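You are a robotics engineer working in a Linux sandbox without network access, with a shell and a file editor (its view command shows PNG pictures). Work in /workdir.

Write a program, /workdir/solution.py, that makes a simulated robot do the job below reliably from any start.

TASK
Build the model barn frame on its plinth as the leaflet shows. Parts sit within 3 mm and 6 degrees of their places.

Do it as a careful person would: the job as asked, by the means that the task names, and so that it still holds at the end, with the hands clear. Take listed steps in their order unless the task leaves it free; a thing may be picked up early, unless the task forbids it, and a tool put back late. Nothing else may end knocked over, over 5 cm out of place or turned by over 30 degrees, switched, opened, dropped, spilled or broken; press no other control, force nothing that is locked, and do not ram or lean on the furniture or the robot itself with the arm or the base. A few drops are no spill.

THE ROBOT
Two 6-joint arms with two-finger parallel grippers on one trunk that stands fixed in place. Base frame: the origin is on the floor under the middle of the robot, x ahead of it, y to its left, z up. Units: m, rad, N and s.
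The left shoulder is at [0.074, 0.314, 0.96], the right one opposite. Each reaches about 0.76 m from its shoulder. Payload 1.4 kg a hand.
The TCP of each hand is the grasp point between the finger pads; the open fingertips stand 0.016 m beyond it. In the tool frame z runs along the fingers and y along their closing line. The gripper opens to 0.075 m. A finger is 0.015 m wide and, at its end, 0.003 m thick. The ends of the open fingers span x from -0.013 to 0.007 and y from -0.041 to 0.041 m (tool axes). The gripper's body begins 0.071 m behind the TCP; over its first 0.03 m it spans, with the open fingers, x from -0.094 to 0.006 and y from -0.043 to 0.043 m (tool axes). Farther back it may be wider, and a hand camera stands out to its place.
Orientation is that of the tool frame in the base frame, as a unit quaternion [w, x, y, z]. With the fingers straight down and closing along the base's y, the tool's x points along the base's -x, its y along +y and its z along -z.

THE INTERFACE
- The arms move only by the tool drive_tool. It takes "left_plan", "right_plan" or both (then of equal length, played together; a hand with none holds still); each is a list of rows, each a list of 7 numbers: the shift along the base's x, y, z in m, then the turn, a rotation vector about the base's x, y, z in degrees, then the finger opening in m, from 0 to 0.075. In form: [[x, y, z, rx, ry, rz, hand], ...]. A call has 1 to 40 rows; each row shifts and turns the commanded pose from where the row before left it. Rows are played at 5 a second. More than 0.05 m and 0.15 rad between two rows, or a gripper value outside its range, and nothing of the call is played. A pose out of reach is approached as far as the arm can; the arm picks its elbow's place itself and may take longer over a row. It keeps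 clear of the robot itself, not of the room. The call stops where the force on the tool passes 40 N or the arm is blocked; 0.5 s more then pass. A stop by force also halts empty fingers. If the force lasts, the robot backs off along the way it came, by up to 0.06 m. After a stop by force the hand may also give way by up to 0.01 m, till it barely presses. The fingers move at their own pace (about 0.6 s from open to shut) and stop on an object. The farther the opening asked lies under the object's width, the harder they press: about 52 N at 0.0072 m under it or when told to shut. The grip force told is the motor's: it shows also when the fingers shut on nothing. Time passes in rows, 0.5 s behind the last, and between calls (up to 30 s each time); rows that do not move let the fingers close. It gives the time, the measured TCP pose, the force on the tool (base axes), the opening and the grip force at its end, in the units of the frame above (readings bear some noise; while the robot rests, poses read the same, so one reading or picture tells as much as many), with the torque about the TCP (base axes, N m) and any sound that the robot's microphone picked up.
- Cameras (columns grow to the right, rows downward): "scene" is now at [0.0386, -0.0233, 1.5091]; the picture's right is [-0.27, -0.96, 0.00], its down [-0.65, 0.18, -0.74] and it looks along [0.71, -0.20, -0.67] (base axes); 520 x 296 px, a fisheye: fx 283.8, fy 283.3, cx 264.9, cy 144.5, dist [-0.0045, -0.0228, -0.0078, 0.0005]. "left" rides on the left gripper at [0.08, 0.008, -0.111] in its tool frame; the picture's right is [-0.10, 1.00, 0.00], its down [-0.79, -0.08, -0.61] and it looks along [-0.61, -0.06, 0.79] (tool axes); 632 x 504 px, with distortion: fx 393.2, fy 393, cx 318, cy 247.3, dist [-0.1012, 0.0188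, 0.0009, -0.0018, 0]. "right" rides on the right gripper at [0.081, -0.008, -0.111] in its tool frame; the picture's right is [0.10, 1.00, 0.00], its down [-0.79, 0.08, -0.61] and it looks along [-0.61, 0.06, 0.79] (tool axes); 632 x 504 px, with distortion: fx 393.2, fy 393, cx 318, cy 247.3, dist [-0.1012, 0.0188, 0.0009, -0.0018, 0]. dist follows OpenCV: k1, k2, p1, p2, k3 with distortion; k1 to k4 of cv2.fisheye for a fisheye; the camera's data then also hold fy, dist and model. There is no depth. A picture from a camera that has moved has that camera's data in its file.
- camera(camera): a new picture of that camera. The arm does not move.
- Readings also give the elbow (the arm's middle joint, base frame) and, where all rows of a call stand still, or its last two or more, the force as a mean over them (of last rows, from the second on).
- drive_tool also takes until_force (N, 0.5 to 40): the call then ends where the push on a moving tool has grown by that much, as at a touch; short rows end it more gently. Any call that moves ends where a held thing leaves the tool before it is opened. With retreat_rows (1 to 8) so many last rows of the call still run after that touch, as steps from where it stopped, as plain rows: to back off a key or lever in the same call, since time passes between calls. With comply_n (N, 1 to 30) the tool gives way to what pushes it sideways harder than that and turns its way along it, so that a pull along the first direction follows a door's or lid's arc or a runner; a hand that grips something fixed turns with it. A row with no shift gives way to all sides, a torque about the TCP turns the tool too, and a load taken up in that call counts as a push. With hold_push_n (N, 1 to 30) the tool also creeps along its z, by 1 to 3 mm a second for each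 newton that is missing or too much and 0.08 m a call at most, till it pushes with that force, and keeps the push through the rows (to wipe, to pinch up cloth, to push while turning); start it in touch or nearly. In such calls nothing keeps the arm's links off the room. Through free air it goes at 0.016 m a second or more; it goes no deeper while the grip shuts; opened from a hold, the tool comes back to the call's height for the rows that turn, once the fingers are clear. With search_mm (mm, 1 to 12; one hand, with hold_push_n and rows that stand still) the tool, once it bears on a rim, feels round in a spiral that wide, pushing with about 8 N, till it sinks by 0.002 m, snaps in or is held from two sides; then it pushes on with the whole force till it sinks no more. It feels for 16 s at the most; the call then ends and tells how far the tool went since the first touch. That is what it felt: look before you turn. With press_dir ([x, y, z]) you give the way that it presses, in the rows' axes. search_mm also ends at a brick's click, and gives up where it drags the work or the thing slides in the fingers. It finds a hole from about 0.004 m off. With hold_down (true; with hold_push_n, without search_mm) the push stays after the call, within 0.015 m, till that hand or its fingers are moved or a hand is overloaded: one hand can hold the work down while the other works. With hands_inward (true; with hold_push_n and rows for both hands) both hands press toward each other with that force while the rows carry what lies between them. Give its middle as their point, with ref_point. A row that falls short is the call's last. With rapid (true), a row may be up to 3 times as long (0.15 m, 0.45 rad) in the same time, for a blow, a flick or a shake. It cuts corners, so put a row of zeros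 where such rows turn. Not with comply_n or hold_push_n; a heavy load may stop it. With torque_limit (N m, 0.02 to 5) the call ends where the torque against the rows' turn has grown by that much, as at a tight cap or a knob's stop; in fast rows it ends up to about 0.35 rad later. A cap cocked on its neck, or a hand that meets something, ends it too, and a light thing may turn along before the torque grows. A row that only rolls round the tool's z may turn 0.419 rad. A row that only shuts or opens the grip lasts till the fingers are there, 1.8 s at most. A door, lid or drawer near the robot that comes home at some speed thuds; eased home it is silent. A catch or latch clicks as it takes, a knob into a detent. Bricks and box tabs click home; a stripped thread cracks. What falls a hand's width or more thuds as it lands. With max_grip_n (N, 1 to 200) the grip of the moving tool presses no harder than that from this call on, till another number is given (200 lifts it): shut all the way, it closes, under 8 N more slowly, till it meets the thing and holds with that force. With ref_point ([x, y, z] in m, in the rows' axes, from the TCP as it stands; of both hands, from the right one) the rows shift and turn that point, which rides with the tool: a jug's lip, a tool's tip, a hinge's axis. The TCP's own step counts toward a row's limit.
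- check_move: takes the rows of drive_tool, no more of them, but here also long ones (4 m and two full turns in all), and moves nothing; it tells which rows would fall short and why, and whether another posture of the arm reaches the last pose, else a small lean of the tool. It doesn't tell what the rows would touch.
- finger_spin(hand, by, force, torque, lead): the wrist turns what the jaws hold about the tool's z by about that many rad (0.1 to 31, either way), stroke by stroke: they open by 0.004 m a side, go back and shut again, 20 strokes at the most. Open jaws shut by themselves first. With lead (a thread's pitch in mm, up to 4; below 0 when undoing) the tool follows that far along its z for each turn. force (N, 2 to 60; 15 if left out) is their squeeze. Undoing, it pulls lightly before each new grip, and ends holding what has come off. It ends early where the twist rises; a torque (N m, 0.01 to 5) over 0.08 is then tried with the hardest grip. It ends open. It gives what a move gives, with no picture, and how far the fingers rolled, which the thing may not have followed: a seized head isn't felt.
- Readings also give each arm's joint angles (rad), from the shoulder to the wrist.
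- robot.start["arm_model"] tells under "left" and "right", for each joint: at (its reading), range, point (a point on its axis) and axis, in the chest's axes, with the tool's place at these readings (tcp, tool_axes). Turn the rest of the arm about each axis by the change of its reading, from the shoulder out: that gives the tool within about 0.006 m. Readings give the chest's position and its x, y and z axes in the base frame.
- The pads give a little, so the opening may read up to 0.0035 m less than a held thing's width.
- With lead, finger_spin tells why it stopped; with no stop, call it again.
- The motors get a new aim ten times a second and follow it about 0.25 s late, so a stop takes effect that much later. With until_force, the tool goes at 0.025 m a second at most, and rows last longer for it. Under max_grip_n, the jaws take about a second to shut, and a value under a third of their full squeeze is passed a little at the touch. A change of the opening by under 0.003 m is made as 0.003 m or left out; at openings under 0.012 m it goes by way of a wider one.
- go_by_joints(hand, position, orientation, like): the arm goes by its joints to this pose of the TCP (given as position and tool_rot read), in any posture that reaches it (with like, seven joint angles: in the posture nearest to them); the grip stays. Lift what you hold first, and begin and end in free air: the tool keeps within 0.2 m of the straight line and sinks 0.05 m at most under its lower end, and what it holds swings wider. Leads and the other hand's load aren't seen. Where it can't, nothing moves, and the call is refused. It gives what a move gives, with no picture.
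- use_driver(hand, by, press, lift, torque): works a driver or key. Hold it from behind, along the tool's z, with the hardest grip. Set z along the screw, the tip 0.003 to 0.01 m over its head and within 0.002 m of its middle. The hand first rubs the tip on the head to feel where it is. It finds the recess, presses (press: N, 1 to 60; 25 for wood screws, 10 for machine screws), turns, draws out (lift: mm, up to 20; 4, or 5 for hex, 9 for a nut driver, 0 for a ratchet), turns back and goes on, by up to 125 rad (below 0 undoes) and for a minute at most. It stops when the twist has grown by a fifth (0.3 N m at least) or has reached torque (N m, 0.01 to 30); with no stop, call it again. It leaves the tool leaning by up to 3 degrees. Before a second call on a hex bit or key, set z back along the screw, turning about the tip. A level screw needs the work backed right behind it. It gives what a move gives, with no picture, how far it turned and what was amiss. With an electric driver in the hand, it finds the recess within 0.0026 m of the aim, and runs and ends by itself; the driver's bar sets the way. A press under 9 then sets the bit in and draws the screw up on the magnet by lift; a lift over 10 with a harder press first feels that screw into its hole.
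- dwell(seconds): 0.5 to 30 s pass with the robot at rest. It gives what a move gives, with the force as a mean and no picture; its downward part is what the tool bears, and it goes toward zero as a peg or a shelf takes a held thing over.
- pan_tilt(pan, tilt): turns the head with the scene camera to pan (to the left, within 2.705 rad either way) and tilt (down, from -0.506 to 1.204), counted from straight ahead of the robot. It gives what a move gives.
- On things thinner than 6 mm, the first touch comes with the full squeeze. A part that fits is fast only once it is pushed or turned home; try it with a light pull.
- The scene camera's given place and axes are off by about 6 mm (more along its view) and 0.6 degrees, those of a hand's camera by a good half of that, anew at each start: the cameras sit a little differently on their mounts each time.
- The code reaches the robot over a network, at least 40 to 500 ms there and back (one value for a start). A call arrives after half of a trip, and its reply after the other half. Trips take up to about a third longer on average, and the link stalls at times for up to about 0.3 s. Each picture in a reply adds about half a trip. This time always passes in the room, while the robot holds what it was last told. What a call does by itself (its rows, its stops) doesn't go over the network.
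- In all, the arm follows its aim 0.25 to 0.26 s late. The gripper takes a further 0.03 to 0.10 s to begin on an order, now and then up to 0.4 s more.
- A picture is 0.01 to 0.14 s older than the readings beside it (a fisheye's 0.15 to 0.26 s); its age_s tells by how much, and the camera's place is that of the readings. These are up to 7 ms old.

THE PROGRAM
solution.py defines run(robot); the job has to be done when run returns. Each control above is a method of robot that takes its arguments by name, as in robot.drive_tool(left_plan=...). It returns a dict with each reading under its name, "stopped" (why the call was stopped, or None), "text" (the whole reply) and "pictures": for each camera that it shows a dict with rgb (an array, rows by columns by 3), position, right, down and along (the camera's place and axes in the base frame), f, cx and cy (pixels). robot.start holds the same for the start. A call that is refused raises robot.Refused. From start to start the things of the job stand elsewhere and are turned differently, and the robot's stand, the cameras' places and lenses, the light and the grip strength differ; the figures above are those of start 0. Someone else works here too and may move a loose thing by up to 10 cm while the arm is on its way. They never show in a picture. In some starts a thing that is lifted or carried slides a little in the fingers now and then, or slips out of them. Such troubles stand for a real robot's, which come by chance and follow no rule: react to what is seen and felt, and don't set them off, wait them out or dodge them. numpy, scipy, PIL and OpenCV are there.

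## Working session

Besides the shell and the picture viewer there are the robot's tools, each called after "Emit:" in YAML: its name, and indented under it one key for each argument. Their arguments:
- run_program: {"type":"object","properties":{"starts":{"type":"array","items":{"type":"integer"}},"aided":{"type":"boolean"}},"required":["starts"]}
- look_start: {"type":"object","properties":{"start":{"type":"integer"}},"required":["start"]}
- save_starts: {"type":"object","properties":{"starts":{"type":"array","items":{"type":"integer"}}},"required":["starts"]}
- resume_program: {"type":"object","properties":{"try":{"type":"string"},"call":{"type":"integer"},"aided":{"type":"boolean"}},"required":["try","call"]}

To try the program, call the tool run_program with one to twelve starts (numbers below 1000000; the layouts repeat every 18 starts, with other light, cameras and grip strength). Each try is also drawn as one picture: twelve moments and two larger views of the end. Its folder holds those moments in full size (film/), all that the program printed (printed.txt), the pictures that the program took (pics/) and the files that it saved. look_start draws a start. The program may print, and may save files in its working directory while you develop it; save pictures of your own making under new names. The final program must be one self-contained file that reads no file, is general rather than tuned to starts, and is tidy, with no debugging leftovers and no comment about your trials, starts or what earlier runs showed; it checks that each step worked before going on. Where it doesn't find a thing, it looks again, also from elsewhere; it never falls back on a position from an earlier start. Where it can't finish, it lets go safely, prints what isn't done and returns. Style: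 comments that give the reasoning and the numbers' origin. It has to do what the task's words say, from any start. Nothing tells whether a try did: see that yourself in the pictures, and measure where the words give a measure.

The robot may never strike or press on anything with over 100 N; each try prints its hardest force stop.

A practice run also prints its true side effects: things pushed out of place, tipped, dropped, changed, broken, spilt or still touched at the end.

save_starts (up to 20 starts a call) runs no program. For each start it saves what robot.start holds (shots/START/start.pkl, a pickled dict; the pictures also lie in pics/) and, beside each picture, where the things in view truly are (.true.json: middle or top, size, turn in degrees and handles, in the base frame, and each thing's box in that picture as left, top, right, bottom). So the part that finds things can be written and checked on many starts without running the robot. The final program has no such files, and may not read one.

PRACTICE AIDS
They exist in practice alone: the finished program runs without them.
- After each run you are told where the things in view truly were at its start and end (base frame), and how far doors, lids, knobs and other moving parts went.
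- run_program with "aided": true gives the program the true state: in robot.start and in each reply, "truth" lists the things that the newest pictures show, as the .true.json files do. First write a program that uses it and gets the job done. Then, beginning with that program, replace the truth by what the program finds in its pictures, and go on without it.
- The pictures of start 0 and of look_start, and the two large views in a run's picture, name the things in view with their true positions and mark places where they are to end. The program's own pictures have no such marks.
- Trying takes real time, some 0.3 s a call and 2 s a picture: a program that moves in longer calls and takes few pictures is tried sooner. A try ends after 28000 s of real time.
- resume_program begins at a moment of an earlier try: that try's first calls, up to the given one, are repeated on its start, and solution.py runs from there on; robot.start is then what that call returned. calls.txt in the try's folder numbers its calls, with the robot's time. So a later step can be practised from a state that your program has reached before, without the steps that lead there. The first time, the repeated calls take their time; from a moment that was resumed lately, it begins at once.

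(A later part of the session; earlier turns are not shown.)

```bash
cd /workdir/prog; cat f_plan.py; cat z_dev.py
```

```text
# ---------------------------------------------------------------------------------------------- grips and paths

DEEP = 3 * MM


def clearance(movers, obstacles, limit):
    """The least distance between two lists of (shape, pose), capped at limit. Of a deep overlap it tells only that."""
    for b, Tb in obstacles:
        centre = carry(Tb, b.middle)
        for a, Ta in movers:
            if norm(carry(Ta, a.middle) - centre) < a.radius + b.radius + limit:
                T = inv(Tb) @ Ta
                limit = a.distance(carry(inv(T), b.outline), b.distance(carry(T, a.outline), limit))
                if limit < -DEEP:
                    return limit
    return limit


# A way to hold a part: the tool's pose in the part's frame, the width between the fingers, and a cost.
Grip = collections.namedtuple("Grip", "T width cost")
PINCH = shift(z=10 * MM)


def grip_at(point, quarter, pitch, width, by_tip=False, cost=0.0):
    """The point is where the fingers' ends pinch, or with by_tip where their lowest corner comes."""
    lean = turn(Y, -pitch * DEG) @ FINGERS_DOWN @ inv(PINCH)
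    lowest = carry(lean, box((-5, 5), (0,), (16.2,)) * MM)[:, 2].min()
    # Steep pitches serve parts that lie on their side; 3.7 mm less depth keeps the fingertips off the table.
    shy = -3.7 * MM * np.sign(pitch) * (abs(pitch) >= 45)
    return Grip(shift(*np.array(point) * MM) @ turn(Z, quarter * np.pi / 2) @ shift(shy, 0, -lowest * by_tip) @ lean,
                width * MM, cost)


def beam_grips(kind, rolls, tip):
    """For a beam that is rolled by these quarter turns, with the fingertips that far above its underside. It is best
    held 30 mm past the middle: clear of the middle truss, and with its own middle in view. The other places are for
    when the arm does not reach that far, or something lies beside the beam."""
    shape, grips = SHAPES[kind], []
    for roll, pitch, higher in itertools.product(rolls, PITCHES, (0, 3)):
        _, width, height = np.abs(carry(turn(X, roll * np.pi / 2), shape.high - shape.low))
        underside = shift(*shape.middle) @ turn(X, roll * np.pi / 2) @ shift(z=-height / 2)
        for x, cost in ((30, 0), (-35, 1), (65, 3), (-60, 4)):
            grip = grip_at((x, 0, tip + higher), 0, pitch, width / MM, True, (cost + higher) / 2)
            grips.append(grip._replace(T=underside @ grip.T))
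    return grips


PITCHES = list(range(-40, 41, 10))
STEEP = PITCHES + [sign * pitch for sign in (1, -1) for pitch in (45, 50, 55, 60, 75, 90, 105, 120)]
# For a beam that is upright, on its side and upside down.
BEAM_GRIPS = {kind: [beam_grips(kind, [0], tip), beam_grips(kind, [1, -1], 2.6), beam_grips(kind, [2], tip)]
              for kind, tip in (("plate", 2.6), ("purlin", 4), ("ridge", 8))}
# Posts are held near the top, a truss by its cheeks, which shows the camera its face, and the lantern by its eaves.
GRIPS = {"post": [grip_at((0, 0, 80), 0, pitch, 14) for pitch in STEEP],
         "truss": [grip_at((0, 0, 62 if abs(pitch) < 70 else 67), 1, pitch, 24, abs(pitch) < 70) for pitch in STEEP],
         "lantern": [grip_at((0, 0, 33), k, pitch, 30) for k in (0, 1) for pitch in STEEP],
         "plinth": [grip_at((0, y, z), k, pitch, 30, True) for y in (-48, 48) for k, z in ((0, 17), (1, 24.5))
                    for pitch in PITCHES],
         **{kind: by_roll[0] for kind, by_roll in BEAM_GRIPS.items()}}
# Fallen among the holders and rails, a post may leave room anywhere along its length, and a truss at its king post.
STEEPEST = [pitch for pitch in STEEP if abs(pitch) >= 60]
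SPARE_GRIPS = {"post": [grip_at((-shy * np.sign(pitch), 0, z), 0, pitch, 14, cost=2 + shy)
                        for z in range(6, 92, 4) for pitch in STEEPEST for shy in (0, 3)],
               "truss": [grip_at((0, 0, z), 1, pitch, 10, cost=2) for z in (21, 25, 29) for pitch in STEEPEST]}


def roll_of(part):
    """By how many quarter turns, 0 to 2, a beam is rolled from upright, as it lies or as its hand has it."""
    up = -part.T[Z, :3] if part.parent.kind == "hand" else part.pose()[Z, :3]
    return round(abs(np.arctan2(up[Y], up[Z])) / (np.pi / 2)) if part.kind in BEAM_GRIPS else 0


def grips_for(part):
    if part.kind in BEAM_GRIPS:
        return BEAM_GRIPS[part.kind][roll_of(part)]
    fallen = part.pose()[Z, Z] < 0.9
    return GRIPS[part.kind] + (SPARE_GRIPS.get(part.kind, []) if fallen else [])


def raised(T, height):
    """A tool pose, moved upward within the plane of its fingers, so that they pass what is between them."""
    return shift(*height * unit([0, 0, 1] - T[Z, Y] * T[:3, Y])) @ T


def cheapest(costs):
    """The indices of an array's finite entries, the least first."""
    return np.transpose(np.unravel_index(np.argsort(costs, None)[:np.isfinite(costs).sum()], costs.shape))


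def twins(kind):
    """The turns that leave a part looking the same."""
    return np.array([turn(Z, k * np.pi / 2) for k in (range(4) if kind == "post" else (0, 2))])


def route(arm, goal, obstacles, load, flare=0.2):
    """Postures that lead to goal. The room kept round the path flares out from its ends to 20 mm. The path is straight
    in the joints, between rungs above either end: straight up while the arm reaches, then by the shoulder alone."""
    ends = np.array([arm.tool(q)[:3, 3] for q in (arm.q, goal)])
    width = max(arm.width, arm.opening)
    # The hand may start in touch with something, and then only must not get deeper into it.
    slack = np.array([clearance(arm.solids(arm.pose(), width, load), obstacles, 2 * MM) - 1 * MM, 1 * MM])

    def free(a, b):
        length = norm(arm.tool(a)[:3, 3] - arm.tool(b)[:3, 3]) + 0.15 * np.abs(a - b)[3:].sum()
        for q in np.linspace(a, b, int(length / 0.015) + 2)[1:]:
            T = arm.tool(q)
            need = min(0.02, (slack + flare * norm(ends - T[:3, 3], axis=1)).min())
            if clearance(arm.solids(T, width, load), obstacles, need) < need:
                return False
        return True

    def ladder(q):
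        rungs = [q]
        for _ in range(6):
            higher, margin = arm.solve(shift(z=0.035) @ arm.tool(rungs[-1]))
            higher = higher if margin > 0.05 else rungs[-1] - 0.07 * np.eye(6)[1]
            if not free(rungs[-1], higher):
                break
            rungs.append(higher)
        return rungs

    up, down = ladder(arm.q), ladder(goal)
    for i, j in sorted(np.ndindex(len(up), len(down)), key=lambda pair: sum(pair) + 0.1 * abs(pair[0] - pair[1])):
        if free(up[i], down[j]):
            return up[1:i + 1] + down[j::-1]
    if flare > 0.1:
        return route(arm, goal, obstacles, load, 0.05)
    raise Setback("there is no free path")
# ---- DEV
import pickle,sys,time,traceback,os,io
np.set_printoptions(suppress=True,linewidth=220,precision=1)
SNAPS=[]; REC=[]; JOB=[]
class Recorder:
    def __init__(s,robot): s.r=robot; s.start=robot.start; s.Refused=robot.Refused; s.log=[]; s.truth=robot.start.get('truth'); s.npic=0; REC[:]=[s]
    def __getattr__(s,name):
        def call(**kw):
            r=getattr(s.r,name)(**kw)
            e={k:v for k,v in r.items() if k!='pictures'}
            e['pictures']={c:{k:v for k,v in p.items() if k!='rgb'} for c,p in r.get('pictures',{}).items()}
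            s.log.append((name,kw,e))
            if name=='camera': s.truth=r.get('truth'); s.npic+=1
            if 'leant' in r['text']: print('!LEANT',len(s.log),[l[:70] for l in r['text'].split('\n') if 'leant' in l])
            if 'sound' in r['text'] or 'hear' in r['text']: print('!SOUND',len(s.log),[l[:60] for l in r['text'].split('\n') if 'sound' in l or 'hear' in l])
            return {k:v for k,v in r.items() if k!='truth'}
        return call
def rep(res): return ' '.join('%s:%d/%.2f'%(b.kind[:4],n,s) for b,(n,s,*_) in res.items() if n>40)
LAST={}
_obs=World.observe
def observe(self,view,bodies,scenery):
    res=_obs(self,view,bodies,scenery); LAST.update(res=res,bodies=bodies,scenery=scenery); return res
World.observe=observe
def snap(view,fits):
    r=REC[0]; c=list(r.log[-1][2]['pictures'])[0]
    SNAPS.append(dict(n=len(r.log),cam=c,eye=view.camera.pose(),things=[(b.kind,b.pose(),b.parent.kind if b.parent else None,tuple(fits.get(b,(0,0)))) for b in [*LAST['bodies'],*LAST['scenery']]]))
_look=Scene.look
def look(self,arm):
    f=sys._getframe(1); T=arm.pose(); Th=arm.held and arm.held.T
    tag='P' if f.f_code.co_name=='pressed_pose' else ' '
    while f.f_code.co_name in('watch','lower','pressed_pose'): f=f.f_back
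    view=_look(self,arm); L=f.f_locals; out='%3d %s %-5s d%s'%(len(self.robot.log),arm.name[0]+tag,f.f_code.co_name[:5],offset(T,arm.pose())[:3]*1e3)
    res={b:(b.fit.count,b.fit.share) for b in LAST['bodies']}
    snap(view,res); part=L.get('part')
    if part is not None:
        if arm.held and 'place' in L:
            g=L['base'].pose()@L['place']; e=offset(g,part.pose()); out+=' err%s%s'%(e[:3]*1e3,e[3:]/DEG)
        elif 'place' in L:
            e=offset(L['place'],inv(L['base'].pose())@part.pose()); out+=' SET%s%s'%(e[:3]*1e3,e[3:]/DEG)
        elif not arm.held and 'leg' in L:
            e=offset(part.pose()@L['leg'].twin@L['leg'].grip.T,arm.pose()); out+=' err%s%s'%(e[:3]*1e3,e[3:]/DEG)
        if tag=='P': out+=' roof%s'%(self.roof.T[:3,3]*1e3)
        if Th is not None and arm.held: e=offset(Th,arm.held.T); out+=' slip%s%s'%(e[:3]*1e3,e[3:]/DEG)
        out+=' %s:%d/%.2f'%(part.kind,*res.get(part,(0,0)))
    if f.f_code.co_name=='inspect':
        for b in self.parts:
            if b.parent.kind in('roof','ridge') and b.kind in SLIDING: out+=' %s@%.1f(%d)'%(b.kind,(inv(self.plinth.pose())@b.pose())[0,3]*1e3,b.fit.ends)
    out+=''.join(' v%s%.0f'%(b.kind[:2],b.votes) for b in self.parts if b.kind in LOOKALIKE and b.votes<SURE and b.fit.count>60)
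    low={b:v for b,v in res.items() if v[1]<.45}
    print(out,'low',rep(low)); return view
Scene.look=look
def traced(cls,name,say):
    f=getattr(cls,name)
    def g(self,*a,**k):
        t=time.process_time()
        try: r=f(self,*a,**k)
        except Setback as e: print('  x',name,e); raise
        s=say(self,r,*a,**k)
        if s: print(s,'(%.1fs)'%(time.process_time()-t))
        return r
    setattr(cls,name,g)
def pose_text(T): return '%s yaw %.0f up %s'%(T[:3,3]*1e3,heading(T)/DEG,np.round(T[2,:3],1))
def leg_text(leg): return '%s %s cost %.1f pitch %.0f open %.0f/%.0f to %s %s'%(leg.part.kind,leg.arm.name,leg.cost,np.arccos(-leg.grip.T[2,2])/DEG,(leg.taking-leg.grip.width)*1e3,(leg.leaving-leg.grip.width)*1e3,pose_text(leg.base.pose()@leg.place),'STOP'*(leg.base.kind=='table'))
traced(Job,'next_leg',lambda s,r:r and 'LEG '+leg_text(r))
traced(Job,'drag_plan',lambda s,r:'DRAG from '+pose_text(s.plinth.pose())+(' '+leg_text(r) if r else ' none'))
traced(Job,'meeting',lambda s,r,g:'MEET %s %s taker grip x %.0f pitch %.0f cost %.1f'%(g.name,pose_text(r[0]@g.held.T),r[1].grip.T[0,3]*1e3,np.arcsin(r[1].grip.T[0,2])/DEG,r[1].cost))
traced(Scene,'guess',lambda s,r,b,*a,**k:'guess %s %s'%(b.kind,pose_text(b.pose())))
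traced(Scene,'adopt',lambda s,r,b,*a,**k:'adopt %s %s %s'%(b.kind,r,pose_text(b.pose())))
traced(Scene,'verify',lambda s,r,b:'!verified %d %s %s'%(len(s.robot.log),b.kind,pose_text(b.pose())) if s.tries else 'verified %s %s'%(b.kind,pose_text(b.pose())))
_rec=Job.recover
def recover(self,s): print('!at',len(self.robot.log),end=' '); _rec(self,s)
Job.recover=recover
_init=Job.__init__
def init(self,robot): JOB[:]=[self]; _init(self,robot)
Job.__init__=init
# drop test: let go of a carried part on purpose
DROPS=dict(post=[1]); DROP_AT=(0.2,0.6)
DROP=[]; CARRIES=collections.Counter(); DRNG=[]
_put=Job.put
def put(self,leg):
    if not DRNG: DRNG.append(np.random.default_rng(int(abs(self.robot.start['pictures']['left']['position'][0])*1e7)))
    k=leg.part.kind; DROP[:]=[DRNG[0].uniform(*DROP_AT)] if CARRIES[k] in DROPS.get(k,()) else []; CARRIES[k]+=1
    if k in MIS and CARRIES[k]==1 and leg.base is not self.table: leg=leg._replace(place=leg.place@shift(x=MIS[k]*DRNG[0].choice([-1,1]))); print('!MISLAY',k)
    return _put(self,leg)
Job.put=put
# rework test: lay beams off lengthwise and hide that until the lantern is on
MIS=dict(purlin=0.004,ridge=0.0035)
_occ=Job.occupant
def occupant(self,seat,covered):
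    global CREPT
    if MIS and seat.kind in SLIDING and not any(self.layings[p] for p in self.parts if p.kind=='lantern'):
        old=CREPT; CREPT=0.01; r=_occ(self,seat,True); CREPT=old; return r
    return _occ(self,seat,covered)
Job.occupant=occupant
_send=Arm.send
def send(self,aims,rest=2,**o):
    if DROP and self.held and len(aims):
        f=DROP.pop(); _send(self,aims[:int(f*len(aims))+1]); print('!DROP',len(REC[0].log),self.held.kind,'%.2f'%f,self.held.middle()*1e3)
        self.opening=self.width+0.008; _send(self,[],rest=4); self.opening=0; _send(self,[],rest=6)
    return _send(self,aims,rest,**o)
Arm.send=send
_run=run
def run(robot):
    r=Recorder(robot); t=time.process_time(); out=io.StringIO()
    try:
        with contextlib.redirect_stdout(out): _run(r)
    except Exception as e:
        print('FAIL',repr(e)[:150],[(f.name,f.lineno) for f in traceback.extract_tb(e.__traceback__)])
    finally:
        job=JOB[0]; text=out.getvalue()
        lines=[l.replace('Setback: ','')[:100] for l in text.split('\n') if l[:1]=='!' or l[:4] in('Setb','Look','Not ','The ','MEET')]
        print(*(lines if len(lines)<18 else lines[:15]+['...%d'%len(lines)]+lines[-2:]),sep='\n')
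        print('calls',len(r.log),'pics',r.npic,'legs',sum(job.tries.values()),'cpu %.0f'%(time.process_time()-t))
        if not os.environ.get('REPLAY'):
            open('log.txt','w').write(text); pickle.dump((r.start,r.log,SNAPS),open('log.pkl','wb'))
        else: LAST['text']=text
```

```bash
cd /workdir/prog; cat j_job.py
```

```text
# ---------------------------------------------------------------------------------------------------- the job

Seat = collections.namedtuple("Seat", "kind step place")
# One pick and put: the part's twin to take, the body to leave it on and its pose there, and the fingers' opening for
# taking and for leaving it.
Leg = collections.namedtuple("Leg", "cost part arm grip twin base place taking leaving")

# The leaflet's steps, as poses on the plinth (x, y, z in mm, quarter turns). The heights add up from the sockets' floor.
SEATS = [Seat(kind, step, shift(x * MM, y * MM, z * MM) @ turn(Z, quarter * np.pi / 2))
         for step, (kind, spots, z, quarter) in enumerate([
             ("post", SOCKETS, 14, 0), ("plate", [(0, -48), (0, 48)], 110, 0), ("truss", [(-96, 0), (0, 0), (96, 0)], 120, 1),
             ("purlin", [(0, -38), (0, 38)], 154, 0), ("ridge", [(0, 0)], 180, 0), ("lantern", [(0, 0)], 193, 0)])
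         for x, y in spots]
# How far a part sinks from its first possible touch to its seat (mm).
DEPTH = {"post": 16, "plate": 19, "truss": 9, "purlin": 9, "ridge": 9, "lantern": 9}
# Pegs, sockets and slots centre the other parts, but nothing locates these two lengthwise. Of the 3 mm allowed, 1 is
# kept for the pictures' error, and the ridge leaves another 0.6 for the play of the lantern that it carries.
# Laying a beam anew under finished work is worth its risk only a little farther off.
SLIDING, CREPT = {"purlin": 2 * MM, "ridge": 1.4 * MM}, 2.3 * MM
LEG_COST = 10
SLAB = Shape([(block(240, 140, 0, 14), STONE)], spacing=8 * MM)


class Job(Scene):
    def __init__(self, robot):
        super().__init__(robot)
        self.tries, self.layings = collections.Counter(), collections.Counter()
        # The base of a leg that ends in the other hand.
        self.air = Body(self.world, "air", None, np.eye(4), spread(0, 0))

    # ---- planning

    def efforts(self, kind, poses, grips=None):
        """The efforts of holding a part at each pose: an array by pose, arm, grip and twin."""
        grips = grips or GRIPS[kind]
        tools = np.asarray(poses)[:, None, None] @ twins(kind) @ np.array([grip.T for grip in grips])[:, None]
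        return np.stack([self.effort(arm, tools) for arm in self.arms], 1) + [[grip.cost] for grip in grips]

    def room(self, arm, part, grip, T):
        """The widest useful opening with which the hand gets down round the part at T, or 0 if there is none."""
        obstacles = self.obstacles(part) + [(part.shape, T)]
        for opening in grip.width + np.array([16, 11, 7]) * MM:
            if all(clearance(arm.solids(raised(T @ grip.T, z), opening), obstacles, 1.5 * MM) >= 1.5 * MM
                   for z in (0, 0.015, 0.03)):
                return opening
        return 0

    def stops(self, part):
        """Some 300 poses within reach in which the part may be set down: on the table or a board, where it is flat for
        12 mm round."""
        relief, poses = Relief(self.table, [body for body in self.things + self.scenery[1:] if body is not part]), []
        for axis, angle in RESTS[part.kind]:
            rest = turn(axis, angle * DEG)
            outline = carry(rest, part.shape.outline)
            low, high = outline.min(0), outline.max(0)
            ground = box(*(np.arange(low[k] - 0.012, high[k] + 0.014, 0.004) for k in (X, Y)), (0,))
            for x, y, yaw in RNG.uniform((0.2, -0.62, 0), (0.65, 0.62, 2 * np.pi), (2500, 3)):
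                T = shift(x, y) @ turn(Z, yaw)
                heights = relief.heights[tuple(relief.cells(carry(T, ground)).T)]
                if np.ptp(heights) < 1 * MM and heights[0] < 0.01 and self.inset(carry(self.table.T @ T, ground)).min() > 0.01:
                    poses.append(self.table.T @ shift(z=heights[0] - low[Z]) @ T @ rest)
        # The nearer to a shoulder, the further a hand can turn the part there.
        return sorted(poses, key=lambda T: norm((np.abs(T[:3, 3]) - shoulder(1))[:2]) * RNG.uniform(1, 1.5))[:300]

    def plan(self, part, base, goals, stops=()):
        """The first leg of the cheapest chain of grips that takes the part to one of the goals on the base, if need be by
        way of stops, where it is set down and taken anew. None if there is no such chain."""
        poses, grips, turns, openings = [part.pose(), *stops, *goals], grips_for(part), twins(part.kind), {}
        if part.parent in self.arms:
            grips = grips + [Grip(inv(part.T), part.parent.width, 0)]
        table = self.efforts(part.kind, poses, grips).reshape(len(poses), -1, len(turns))
        if part.parent in self.arms:
            present = 0, (self.arms.index(part.parent) + 1) * len(grips) - 1, 0
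            table[0], table[present], openings[present] = np.inf, 0, 0
        while True:
            # Costs to go, for ever more legs. Room for the hand is costly to check, so only the best chain's is.
            best, togo = table.min(2), [np.r_[np.full(len(stops) + 1, np.inf), np.zeros(len(goals))]]
            for _ in range(4):
                togo.append(LEG_COST + (best + (best + togo[-1][:, None]).min(0)).min(1))
            del togo[np.argmin([costs[0] for costs in togo]) + 1:]
            if togo[-1][0] == np.inf:
                return None
            chain, here = [], 0
            for rest in togo[-2::-1]:
                there, hold = np.unravel_index((best[here] + best + rest[:, None]).argmin(), best.shape)
                chain += [(k, hold, table[k, hold].argmin()) for k in (here, there)]
                here = there
            unchecked = [link for link in chain if link not in openings]
            for k, hold, twin in unchecked:
                arm, grip = self.arms[hold // len(grips)], grips[hold % len(grips)]
                opening = openings[k, hold, twin] = self.room(arm, part, grip, poses[k] @ turns[twin])
                table[k, hold, twin] += 0.3 * (16 - (opening - grip.width) / MM) if opening else np.inf
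            if not unchecked:
                (_, hold, take), (k, _, leave) = chain[:2]
                base = base if len(chain) == 2 else self.table
                return Leg(togo[-1][0], part, self.arms[hold // len(grips)], grips[hold % len(grips)], turns[take],
                           base, inv(base.pose()) @ poses[k] @ turns[leave], openings[chain[0]], openings[chain[1]])

    def meeting_poses(self, beam, count):
        """Poses between the arms in which a rolled beam is half a quarter turn nearer to upright."""
        return np.array([shift(*RNG.uniform((0.25, -0.25, 0.85), (0.55, 0.25, 1.1))) @ turn(Z, RNG.uniform(0, 2 * np.pi))
                         @ turn(X, RNG.choice([-1, 1]) * (roll_of(beam) - 0.5) * np.pi / 2) for _ in range(count)])

    def meeting(self, giver):
        """Where the giver is to hold out its beam, and the leg by which the other hand takes it from there."""
        beam, taker = giver.held, self.partner(giver)
        poses, grips, turns = self.meeting_poses(beam, 3000), BEAM_GRIPS[beam.kind][roll_of(beam) - 1], twins(beam.kind)
        # Should the beam fall, it had better be low and well inside the table's rim.
        giving = self.effort(giver, poses @ inv(beam.T)) + 10 * poses[:, Z, 3] + 5 * (self.inset(poses[:, :3, 3]) < 0.1)
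        poses, giving = poses[giving < np.inf], giving[giving < np.inf]
        seats = [self.plinth.pose() @ seat.place for seat in self.open_seats() if seat.kind == beam.kind]
        efforts = self.efforts(beam.kind, [*poses, *seats], grips)[:, self.arms.index(taker)]
        costs = efforts[:len(poses)] + giving[:, None, None] + efforts[len(poses):].min((0, 2), initial=14)[:, None]
        # The fingers keep 55 mm apart along the beam, and the hands 15 mm from one another and from all else.
        apart = np.array([(turns @ grip.T)[:, X, 3] for grip in grips]) - inv(beam.T)[X, 3]
        costs[:, np.abs(apart) < 0.055] = np.inf
        for k, index, turned in cheapest(costs)[:400]:
            grip, opening = grips[index], grips[index].width + 20 * MM
            offer, T = poses[k] @ inv(beam.T), poses[k] @ turns[turned] @ grip.T
            hands = [giver.solids(offer, giver.width + 20 * MM), taker.solids(T, opening)]
            if clearance(*hands, 0.015) >= 0.015 <= clearance(sum(hands, [(beam.shape, poses[k])]), self.obstacles(beam), 0.015):
                return offer, Leg(costs[k, index, turned], beam, taker, grip, turns[turned], None, None, opening, opening)
        raise Setback(f"the hands cannot meet at the {beam.kind}")

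    # ---- the plinth

    def plinth_cost(self, poses):
        """How hard the parts are to place with the plinth at each of the poses; 14 stands for a regrip."""
        total = 0
        for kind, _, place in self.open_seats():
            taking = self.efforts(kind, [part.pose() for part in self.parts if part.kind == kind]).min(3)
            placing = self.efforts(kind, poses @ place).min(3)
            direct = np.minimum((taking + placing[:, None]).min((2, 3)), 14).mean(1)
            total = total + (direct + np.minimum(placing.min((1, 2)), 30) / 2) * (0.3 if kind == "post" else 1)
        return total

    def drag_plan(self):
        """The arms reach the roof only on a plinth that stands near, between the boards. Returns the leg that drags
        it there, or None if it stands well enough."""
        plinth, here = self.plinth, self.plinth.pose()
        others = [(body.shape, body.pose()) for body in self.things + self.scenery[1:] if not body.within(plinth)]
        boards = [(body.shape, body.pose()) for body in (self.rack, self.tray)]
        middle = (self.rack.middle() + self.tray.middle())[Y] / 2
        poses = [shift(x, middle + y, here[Z, 3]) @ turn(Z, heading(here) + a * DEG) for x in np.arange(0.32, 0.53, 0.015)
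                 for y in np.arange(-0.09, 0.091, 0.015) for a in np.arange(-90, 90, 7.5)]
        poses = [T for T in poses if self.inset(carry(T, SLAB.outline)).min() > 0.008
                 and clearance([(SLAB, T)], boards, 0.015) >= 0.015]
        steps = np.array([offset(here, T) for T in [here] + poses])
        cost = self.plinth_cost(np.array([here] + poses)) + 10 * norm(steps[:, :3], axis=1) + 2 * abs(steps[:, 5])
        cost[1:] += 5
        # On its way it keeps 5 mm from everything, or at least does not come closer than it is.
        gaps = [clearance([(SLAB, here)], [other], 6 * MM) - 1 * MM for other in others]
        for k in np.argsort(cost)[:(cost < cost[0]).sum()]:
            way = [nudged(here, steps[k] * f) for f in np.linspace(0, 1, 10)]
            if all(gap < -1 * MM or clearance([(SLAB, T) for T in way], [other], gap) >= gap for other, gap in zip(others, gaps)):
                holds = self.efforts("plinth", way[::3]).max(0)
                for side, index, turned in cheapest(holds):
                    arm, grip, twin = self.arms[side], GRIPS["plinth"][index], twins("plinth")[turned]
                    opening = min(self.room(arm, plinth, grip, T @ twin) for T in way[::3])
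                    if opening:
                        return Leg(cost[k], plinth, arm, grip, twin, self.table, inv(self.table.pose()) @ way[-1], opening, opening)
        return None

    def drag(self, leg):
        """The plinth weighs about as much as a hand may lift, so it slides, gripped by a middle socket."""
        arm, plinth = leg.arm, self.plinth
        self.reach(leg)
        self.close(leg, 60)
        held = inv(arm.pose()) @ plinth.pose()
        try:
            arm.haul(self.table.pose() @ leg.place @ inv(held))
        finally:
            T = inv(self.table.pose()) @ arm.pose() @ held
            plinth.attach(self.table, shift(*T[:2, 3]) @ turn(Z, heading(T)), spread((4, 4, 0), (0, 0, 2)))
        arm.grip(leg.leaving)
        arm.line(self.above(arm, arm.pose(), 0.05))
        self.watch(arm, plinth)

    # ---- handling

    def above(self, arm, T, wanted):
        """T, raised by as much of the wanted height as the arm reaches."""
        for z in np.linspace(wanted, 0, 8):
            if arm.solve(raised(T, z))[1] > 0.04:
                break
        return raised(T, z)

    def reach(self, leg):
        """Bring the open fingers round the part: first 6 mm over its top, until the picture shows them in line."""
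        arm, part = leg.arm, leg.part
        planned = part.pose() @ leg.twin @ leg.grip.T
        self.attempt = arm, planned

        def tool():
            T = part.pose() @ leg.twin @ leg.grip.T
            if norm(offset(planned, T) * [1, 1, 1, 0.1, 0.1, 0.1]) > 0.025:
                raise Setback(f"the {part.kind} lies otherwise than it seemed")
            return T

        top = carry(part.pose(), part.shape.outline)[:, Z].max()
        rise = np.clip(top + 6 * MM - carry(planned, [0, 0, 0.018])[Z], 0.012, 0.06)
        arm.opening = leg.taking
        self.travel(arm, self.above(arm, planned, rise + 0.04))
        self.watch(arm, part)
        for attempt in range(3):
            for _ in range(3):
                arm.creep(self.above(arm, tool(), rise))
                self.watch(arm, part)
                if norm(offset(arm.pose(), self.above(arm, tool(), rise))[:2]) < 2 * MM:
                    break
            arm.line(tool())
            self.watch(arm, part)
            miss = offset(arm.pose(), tool())
            if max(norm(miss[:2]) - 1 * MM, abs(miss[Z])) < (2.6 + 0.7 * attempt) * MM:
                return
            arm.line(self.above(arm, tool(), rise))
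        raise Setback(f"the fingers did not get round the {part.kind}")

    def close(self, leg, force):
        leg.arm.grip(0, force)
        if abs(leg.arm.width - leg.grip.width) > 4 * MM:
            leg.part.misses = 2
            raise Setback(f"the grip missed the {leg.part.kind}")

    def pick(self, leg):
        arm, part, giver = leg.arm, leg.part, self.partner(leg.arm)
        self.reach(leg)
        self.close(leg, 40)
        # The fingers centre the part and square it to their faces.
        ideal = inv(leg.grip.T)
        step = offset(ideal, inv(arm.pose()) @ part.pose() @ leg.twin)
        part.attach(arm, nudged(ideal, step * [1, 0, 1, 0, 1, 0]), spread((0.7, 0.2, 0.7), (1, 0.7, 0.7)), PINCH)
        arm.held = part
        if giver.held:
            giver.held = None
            giver.grip(giver.width + 20 * MM)
            giver.line(self.above(giver, giver.pose(), 0.05))
        else:
            arm.line(self.above(arm, arm.pose(), 0.035))
        self.watch(arm, part)

    def hand_over(self, giver):
        """One hand cannot right a beam that has rolled over, for it would have to lie flat on the table. So the other
        takes it in the air, a quarter turn further round, while each leans by 45 degrees."""
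        offer, leg = self.meeting(giver)
        self.attempt = giver, offer
        self.travel(giver, offer)
        self.watch(giver, leg.part)
        self.pick(leg)

    def pressed_pose(self, arm, base):
        """The held part's pose on the base while the hand presses it down. A few newtons make the frame lean by up to
        5 mm and the arm's gears change sides; all that springs back, so nothing else is kept of this picture."""
        before = self.world.save()
        self.roof.loosen(spread((3, 3, 0.3), (0, 0, 0.7)))
        for post in self.parts:
            post.loosen(spread(0, (1.5, 1.5, 0)) * (post.parent is self.plinth))
        arm.loosen(np.r_[np.full(6, 0.3 * DEG), np.zeros(18)])
        arm.held.loosen(spread((0.5, 0.1, 0.5), (1, 1, 0.5)), PINCH)
        self.look(arm)
        T = inv(base.pose()) @ arm.held.pose()
        self.world.restore(before)
        return T

    def put(self, leg):
        """Set the held part down on the base: hover until the picture shows it in line, lower it, and let go only
        when the picture shows it home."""
        arm, part, base, place = leg.arm, leg.part, leg.base, leg.place
        seating, corners = base is not self.table, box(*zip(part.shape.low, part.shape.high))
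        feet = corners[np.argsort(carry(place, corners)[:, Z])[:4]]
        hover, bias = ((DEPTH[part.kind] + 6) if seating else 15) * MM, np.zeros(3)
        lengthwise, watched = place[:3, X] * (seating and part.kind in SLIDING), (part, self.plinth) * seating
        self.attempt = arm, base.pose() @ place @ inv(part.T)

        def tool(z, aside=0):
            return base.pose() @ shift(*(bias + aside)[:2], z) @ place @ inv(part.T)

        def error(T):
            return carry(T, feet) - carry(place, feet)

        def lower():
            # The soft arm presses with about 1 N for each mm of extra aim, and its height scatters by 2 mm.
            # The picture tells a held part's height to 2 mm, while a part that is caught stands high by its whole depth.
            aside = 0
            for depth, slack in ((4, 1.5), (7, min(0.35 * DEPTH[part.kind], 4.5))):
                arm.line(tool(-depth * MM, aside), 0.01, free=False)
                T = self.pressed_pose(arm, base)
                # No corner can lie below its seat, so that much of a seeming tilt is the picture's error.
                heights = error(T)[:, Z]
                if max(heights.mean(), heights.max() + min(heights.min(), 0) - 1.5 * MM) < slack * MM:
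                    return T, True
                aside = -error(T).mean(0)
            return T, False

        self.travel(arm, self.above(arm, tool(hover), 0.03))
        self.watch(arm, *watched)
        for attempt in range(5):
            for _ in range(4 if seating else 1):
                arm.creep(tool(hover))
                self.watch(arm, *watched)
                if norm((error(inv(base.pose()) @ part.pose()) - bias)[:, :2], axis=1).max() < 1.1 * MM:
                    break
            T, home = lower()
            along = error(T).mean(0) @ lengthwise
            if not seating or (home and abs(along) < (1 + 0.2 * attempt) * MM):
                break
            bias -= 0.5 * home * along * lengthwise
            arm.line(tool(hover))
        else:
            raise Setback(f"the {part.kind} does not go home")

        # Let go, it settles into its seat, and keeps only the offsets that the seat leaves free.
        step = np.r_[along * lengthwise, 0, 0, 0] if seating else offset(place, T) * [1, 1, 0, 0, 0, 1]
        arm.grip(leg.leaving)
        arm.held = None
        self.layings[part] += seating
        part.attach(base, nudged(place, step), spread((0.7, 0.7, 0.5), 0.7) * (1 if seating else 2))
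        arm.line(self.above(arm, arm.pose(), 0.055))
        self.watch(arm, part)
        if lengthwise.any():
            self.gauge([arm.camera.pose()[:3, 3]])

    def gauge(self, seen):
        """Look at the roof twice, and on until the ends of all its beams have been seen: the hand that lays a beam
        sees it end-on, and may have shifted the others."""
        beams = [part for part in self.parts if part.kind in SLIDING and part.parent is self.roof and not part.lost]
        while len(seen) < (5 if beams else 2):
            self.inspect(self.plinth.middle() + [0, 0, 0.14], seen)
            beams = [beam for beam in beams if beam.fit.ends < 6 or beam.fit.share < FAIR_SHARE]

    def recover(self, setback):
        """Note a part that has gone, open a hand that holds none, and get clear upward."""
        print("Setback:", setback)
        attempt, self.attempt = self.attempt, None
        self.failures += [attempt] * bool(attempt)
        for arm in self.arms:
            part = arm.held
            if part and (arm.width < 4 * MM or arm.opening):
                part.attach(self.table, shift(*carry(inv(self.table.pose()), part.middle())[:2]), spread(0, 0))
                arm.held, part.lost = None, True
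            with contextlib.suppress(Setback):
                if not arm.held and arm.opening == 0:
                    arm.grip(arm.width + 14 * MM)
                if attempt and attempt[0] is arm:
                    arm.line(self.above(arm, arm.pose(), 0.04))

    # ---- the order of work

    def occupant(self, seat, covered):
        """The part that sits in a seat, well within the task's 3 mm and 6 degrees. Once later steps cover it, it cannot
        be far off, whatever the pictures make of it, except that a beam may still creep lengthwise when the roof is
        pressed. The limit for that widens each time the beam is laid, so that this comes to an end."""
        for part in self.parts:
            if part.kind == seat.kind and not part.lost and part.parent not in self.arms:
                limit = (CREPT if covered else SLIDING[part.kind]) if part.kind in SLIDING else np.inf
                for T in self.plinth.pose() @ seat.place @ twins(part.kind):
                    apart = (part.middle() - carry(T, part.shape.middle)) @ T[:3, :3]
                    share = max(norm(apart) / (3 * MM), norm(offset(T, part.pose())[3:]) / (6 * DEG))
                    if share < (2 if covered else 0.9) and abs(apart[X]) < limit + 0.3 * MM * (self.layings[part] - 1):
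                        return part
        return None

    def occupants(self):
        """Seat by seat. The lantern counts only on a ridge that does, for it has to come off if that is laid anew."""
        found, top = [], 0
        for seat in SEATS[::-1]:
            found.insert(0, self.occupant(seat, seat.step < top))
            top = max(top, seat.step * bool(found[0]))
        return found[:-1] + [found[-2] and found[-1]]

    def open_seats(self):
        return [seat for seat, part in zip(SEATS, self.occupants()) if not part]

    def confirm(self):
        """Make sure of all that pictures have missed: the boards first, since what stands on them goes with them.
        Deep in the frame's shadow pictures may miss a part that is proved by what it bears."""
        for body in sorted(self.things, key=lambda body: body in self.parts):
            steps = {part: seat.step for seat, part in zip(SEATS, self.occupants()) if part}
            proved = any(step > steps.get(body, np.inf) and not part.misses for part, step in steps.items())
            if (body.lost or body.misses >= 2) and not proved and body.parent not in self.arms:
                self.verify(body)

    def next_leg(self):
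        """The leg to go next, or None when all seats are filled."""
        placed, seats = self.occupants(), self.open_seats()
        self.seated = [part for part in placed if part and part.kind not in SLIDING]
        if not seats:
            return None
        loose = [part for part in self.parts if part not in placed]
        kind = seats[0].kind
        # Far seats first, so that the camera need not look past what is built.
        near = shoulder(1 if kind in ("post", "truss") else -1)
        base, places = self.plinth if kind == "post" else self.roof, [seat.place for seat in seats if seat.kind == kind]
        if kind == "lantern":
            base, places = placed[-2], [inv(SEATS[-2].place) @ SEATS[-1].place]
        goals = sorted((base.pose() @ place for place in places), key=lambda T: -norm((T[:3, 3] - near)[:2]))

        # What is in a hand comes first, then what lies astray on the plinth, from the top down.
        def astray(part):
            return (np.abs(carry(inv(self.plinth.pose()) @ part.pose(), part.shape.outline))[:, :2] < SLAB.high[:2]).all(1).any()

        urgent = [arm.held for arm in self.arms if arm.held] or sorted(filter(astray, loose), key=lambda p: -p.middle()[Z])[:1]
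        choice = [part for part in urgent or loose if part.kind == kind and not (urgent and part.misses)]
        for stopping in (False, True):
            for targets in [goals] if urgent else [[goal] for goal in goals]:
                legs = [self.plan(part, self.air, self.meeting_poses(part, 300)) if roll_of(part) else
                        self.plan(part, base, targets, self.stops(part) if stopping or self.tries[part] > 1 else ())
                        for part in choice]
                legs = [leg for leg in legs if leg]
                if legs:
                    return min(legs, key=lambda leg: leg.cost + 20 * norm((leg.part.middle() - shoulder(leg.arm.side))[:2]))
        return self.way_out((urgent or choice)[0], loose, bool(urgent))

    def way_out(self, part, loose, urgent):
        """For a part that cannot be brought to a seat. If a hand gets at it, it is set aside where that is urgent, and
        else the plinth is moved nearer. If none does, its neighbours are cleared away. Failing all that, it may have
        settled since it was seen, and is searched for afresh."""
        leg, held = self.plan(part, self.table, self.stops(part)), part.parent in self.arms
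        if leg and not urgent:
            leg = self.drag_plan()
        elif not held:
            gaps = {other: clearance([(part.shape, part.pose())], [(other.shape, other.pose())], 0.06) for other in loose}
            for other in sorted(loose, key=gaps.get):
                if not leg and other is not part and gaps[other] < 0.06:
                    leg = self.plan(other, self.table, [T for T in self.stops(other) if norm(T[:3, 3] - part.middle()) > 0.2])
        if not leg:
            part.lost = not held
            raise Setback(f"no hand can bring the {part.kind} to its place")
        return leg

    def advance(self):
        """Do the next thing that is needed. Returns whether there was any."""
        self.attempt = None
        if not any(arm.held for arm in self.arms):
            self.confirm()
        leg = self.drag_plan() if self.tries[self.plinth] < 3 and set(self.tries) <= {self.plinth} else None
        leg = leg or self.next_leg()
        if leg:
            self.tries[leg.part] += 1
            if leg.part is self.plinth:
                self.drag(leg)
            else:
                if not leg.arm.held:
                    self.pick(leg)
                if leg.base is self.air:
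                    self.hand_over(leg.arm)
                else:
                    self.put(leg)
        return bool(leg)

    def orient(self):
        """The head sees the whole table at a tilt of 1.05 rad; if that picture misleads, others are tried."""
        for tilt in (1.05, 0.95, 1.15):
            try:
                self.survey(tilt)
                return self.confirm()
            except Setback as setback:
                self.recover(setback)
        raise Setback("the parts cannot all be found")

    def build(self):
        self.orient()
        setbacks, checked = 0, False
        # 15 legs would do; the limits only end a job that gets nowhere.
        while setbacks < 20 and sum(self.tries.values()) < 60:
            try:
                if self.advance():
                    checked = False
                elif checked:
                    return
                else:
                    self.gauge([])
                    checked = True
            except Setback as setback:
                setbacks += 1
                self.recover(setback)
        raise Setback("too much has gone wrong")

    def withdraw(self):
        """Set down what a hand still holds, and take the hands away."""
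        for arm in sorted(self.arms, key=lambda arm: arm.parked):
            for _ in range(3):
                try:
                    leg = arm.held and self.plan(arm.held, self.table, self.stops(arm.held))
                    if leg:
                        self.put(leg)
                    self.park(arm)
                    break
                except Setback as setback:
                    self.recover(setback)


def run(robot):
    job = Job(robot)
    try:
        job.build()
        print("The frame is built.")
    except (Setback, robot.Refused) as reason:
        missing = collections.Counter(seat.kind for seat in (job.open_seats() if job.parts else SEATS))
        print(f"Not finished: {reason}. Not in place:", ", ".join(f"{count} x {kind}" for kind, count in missing.items()))
    job.withdraw()
```

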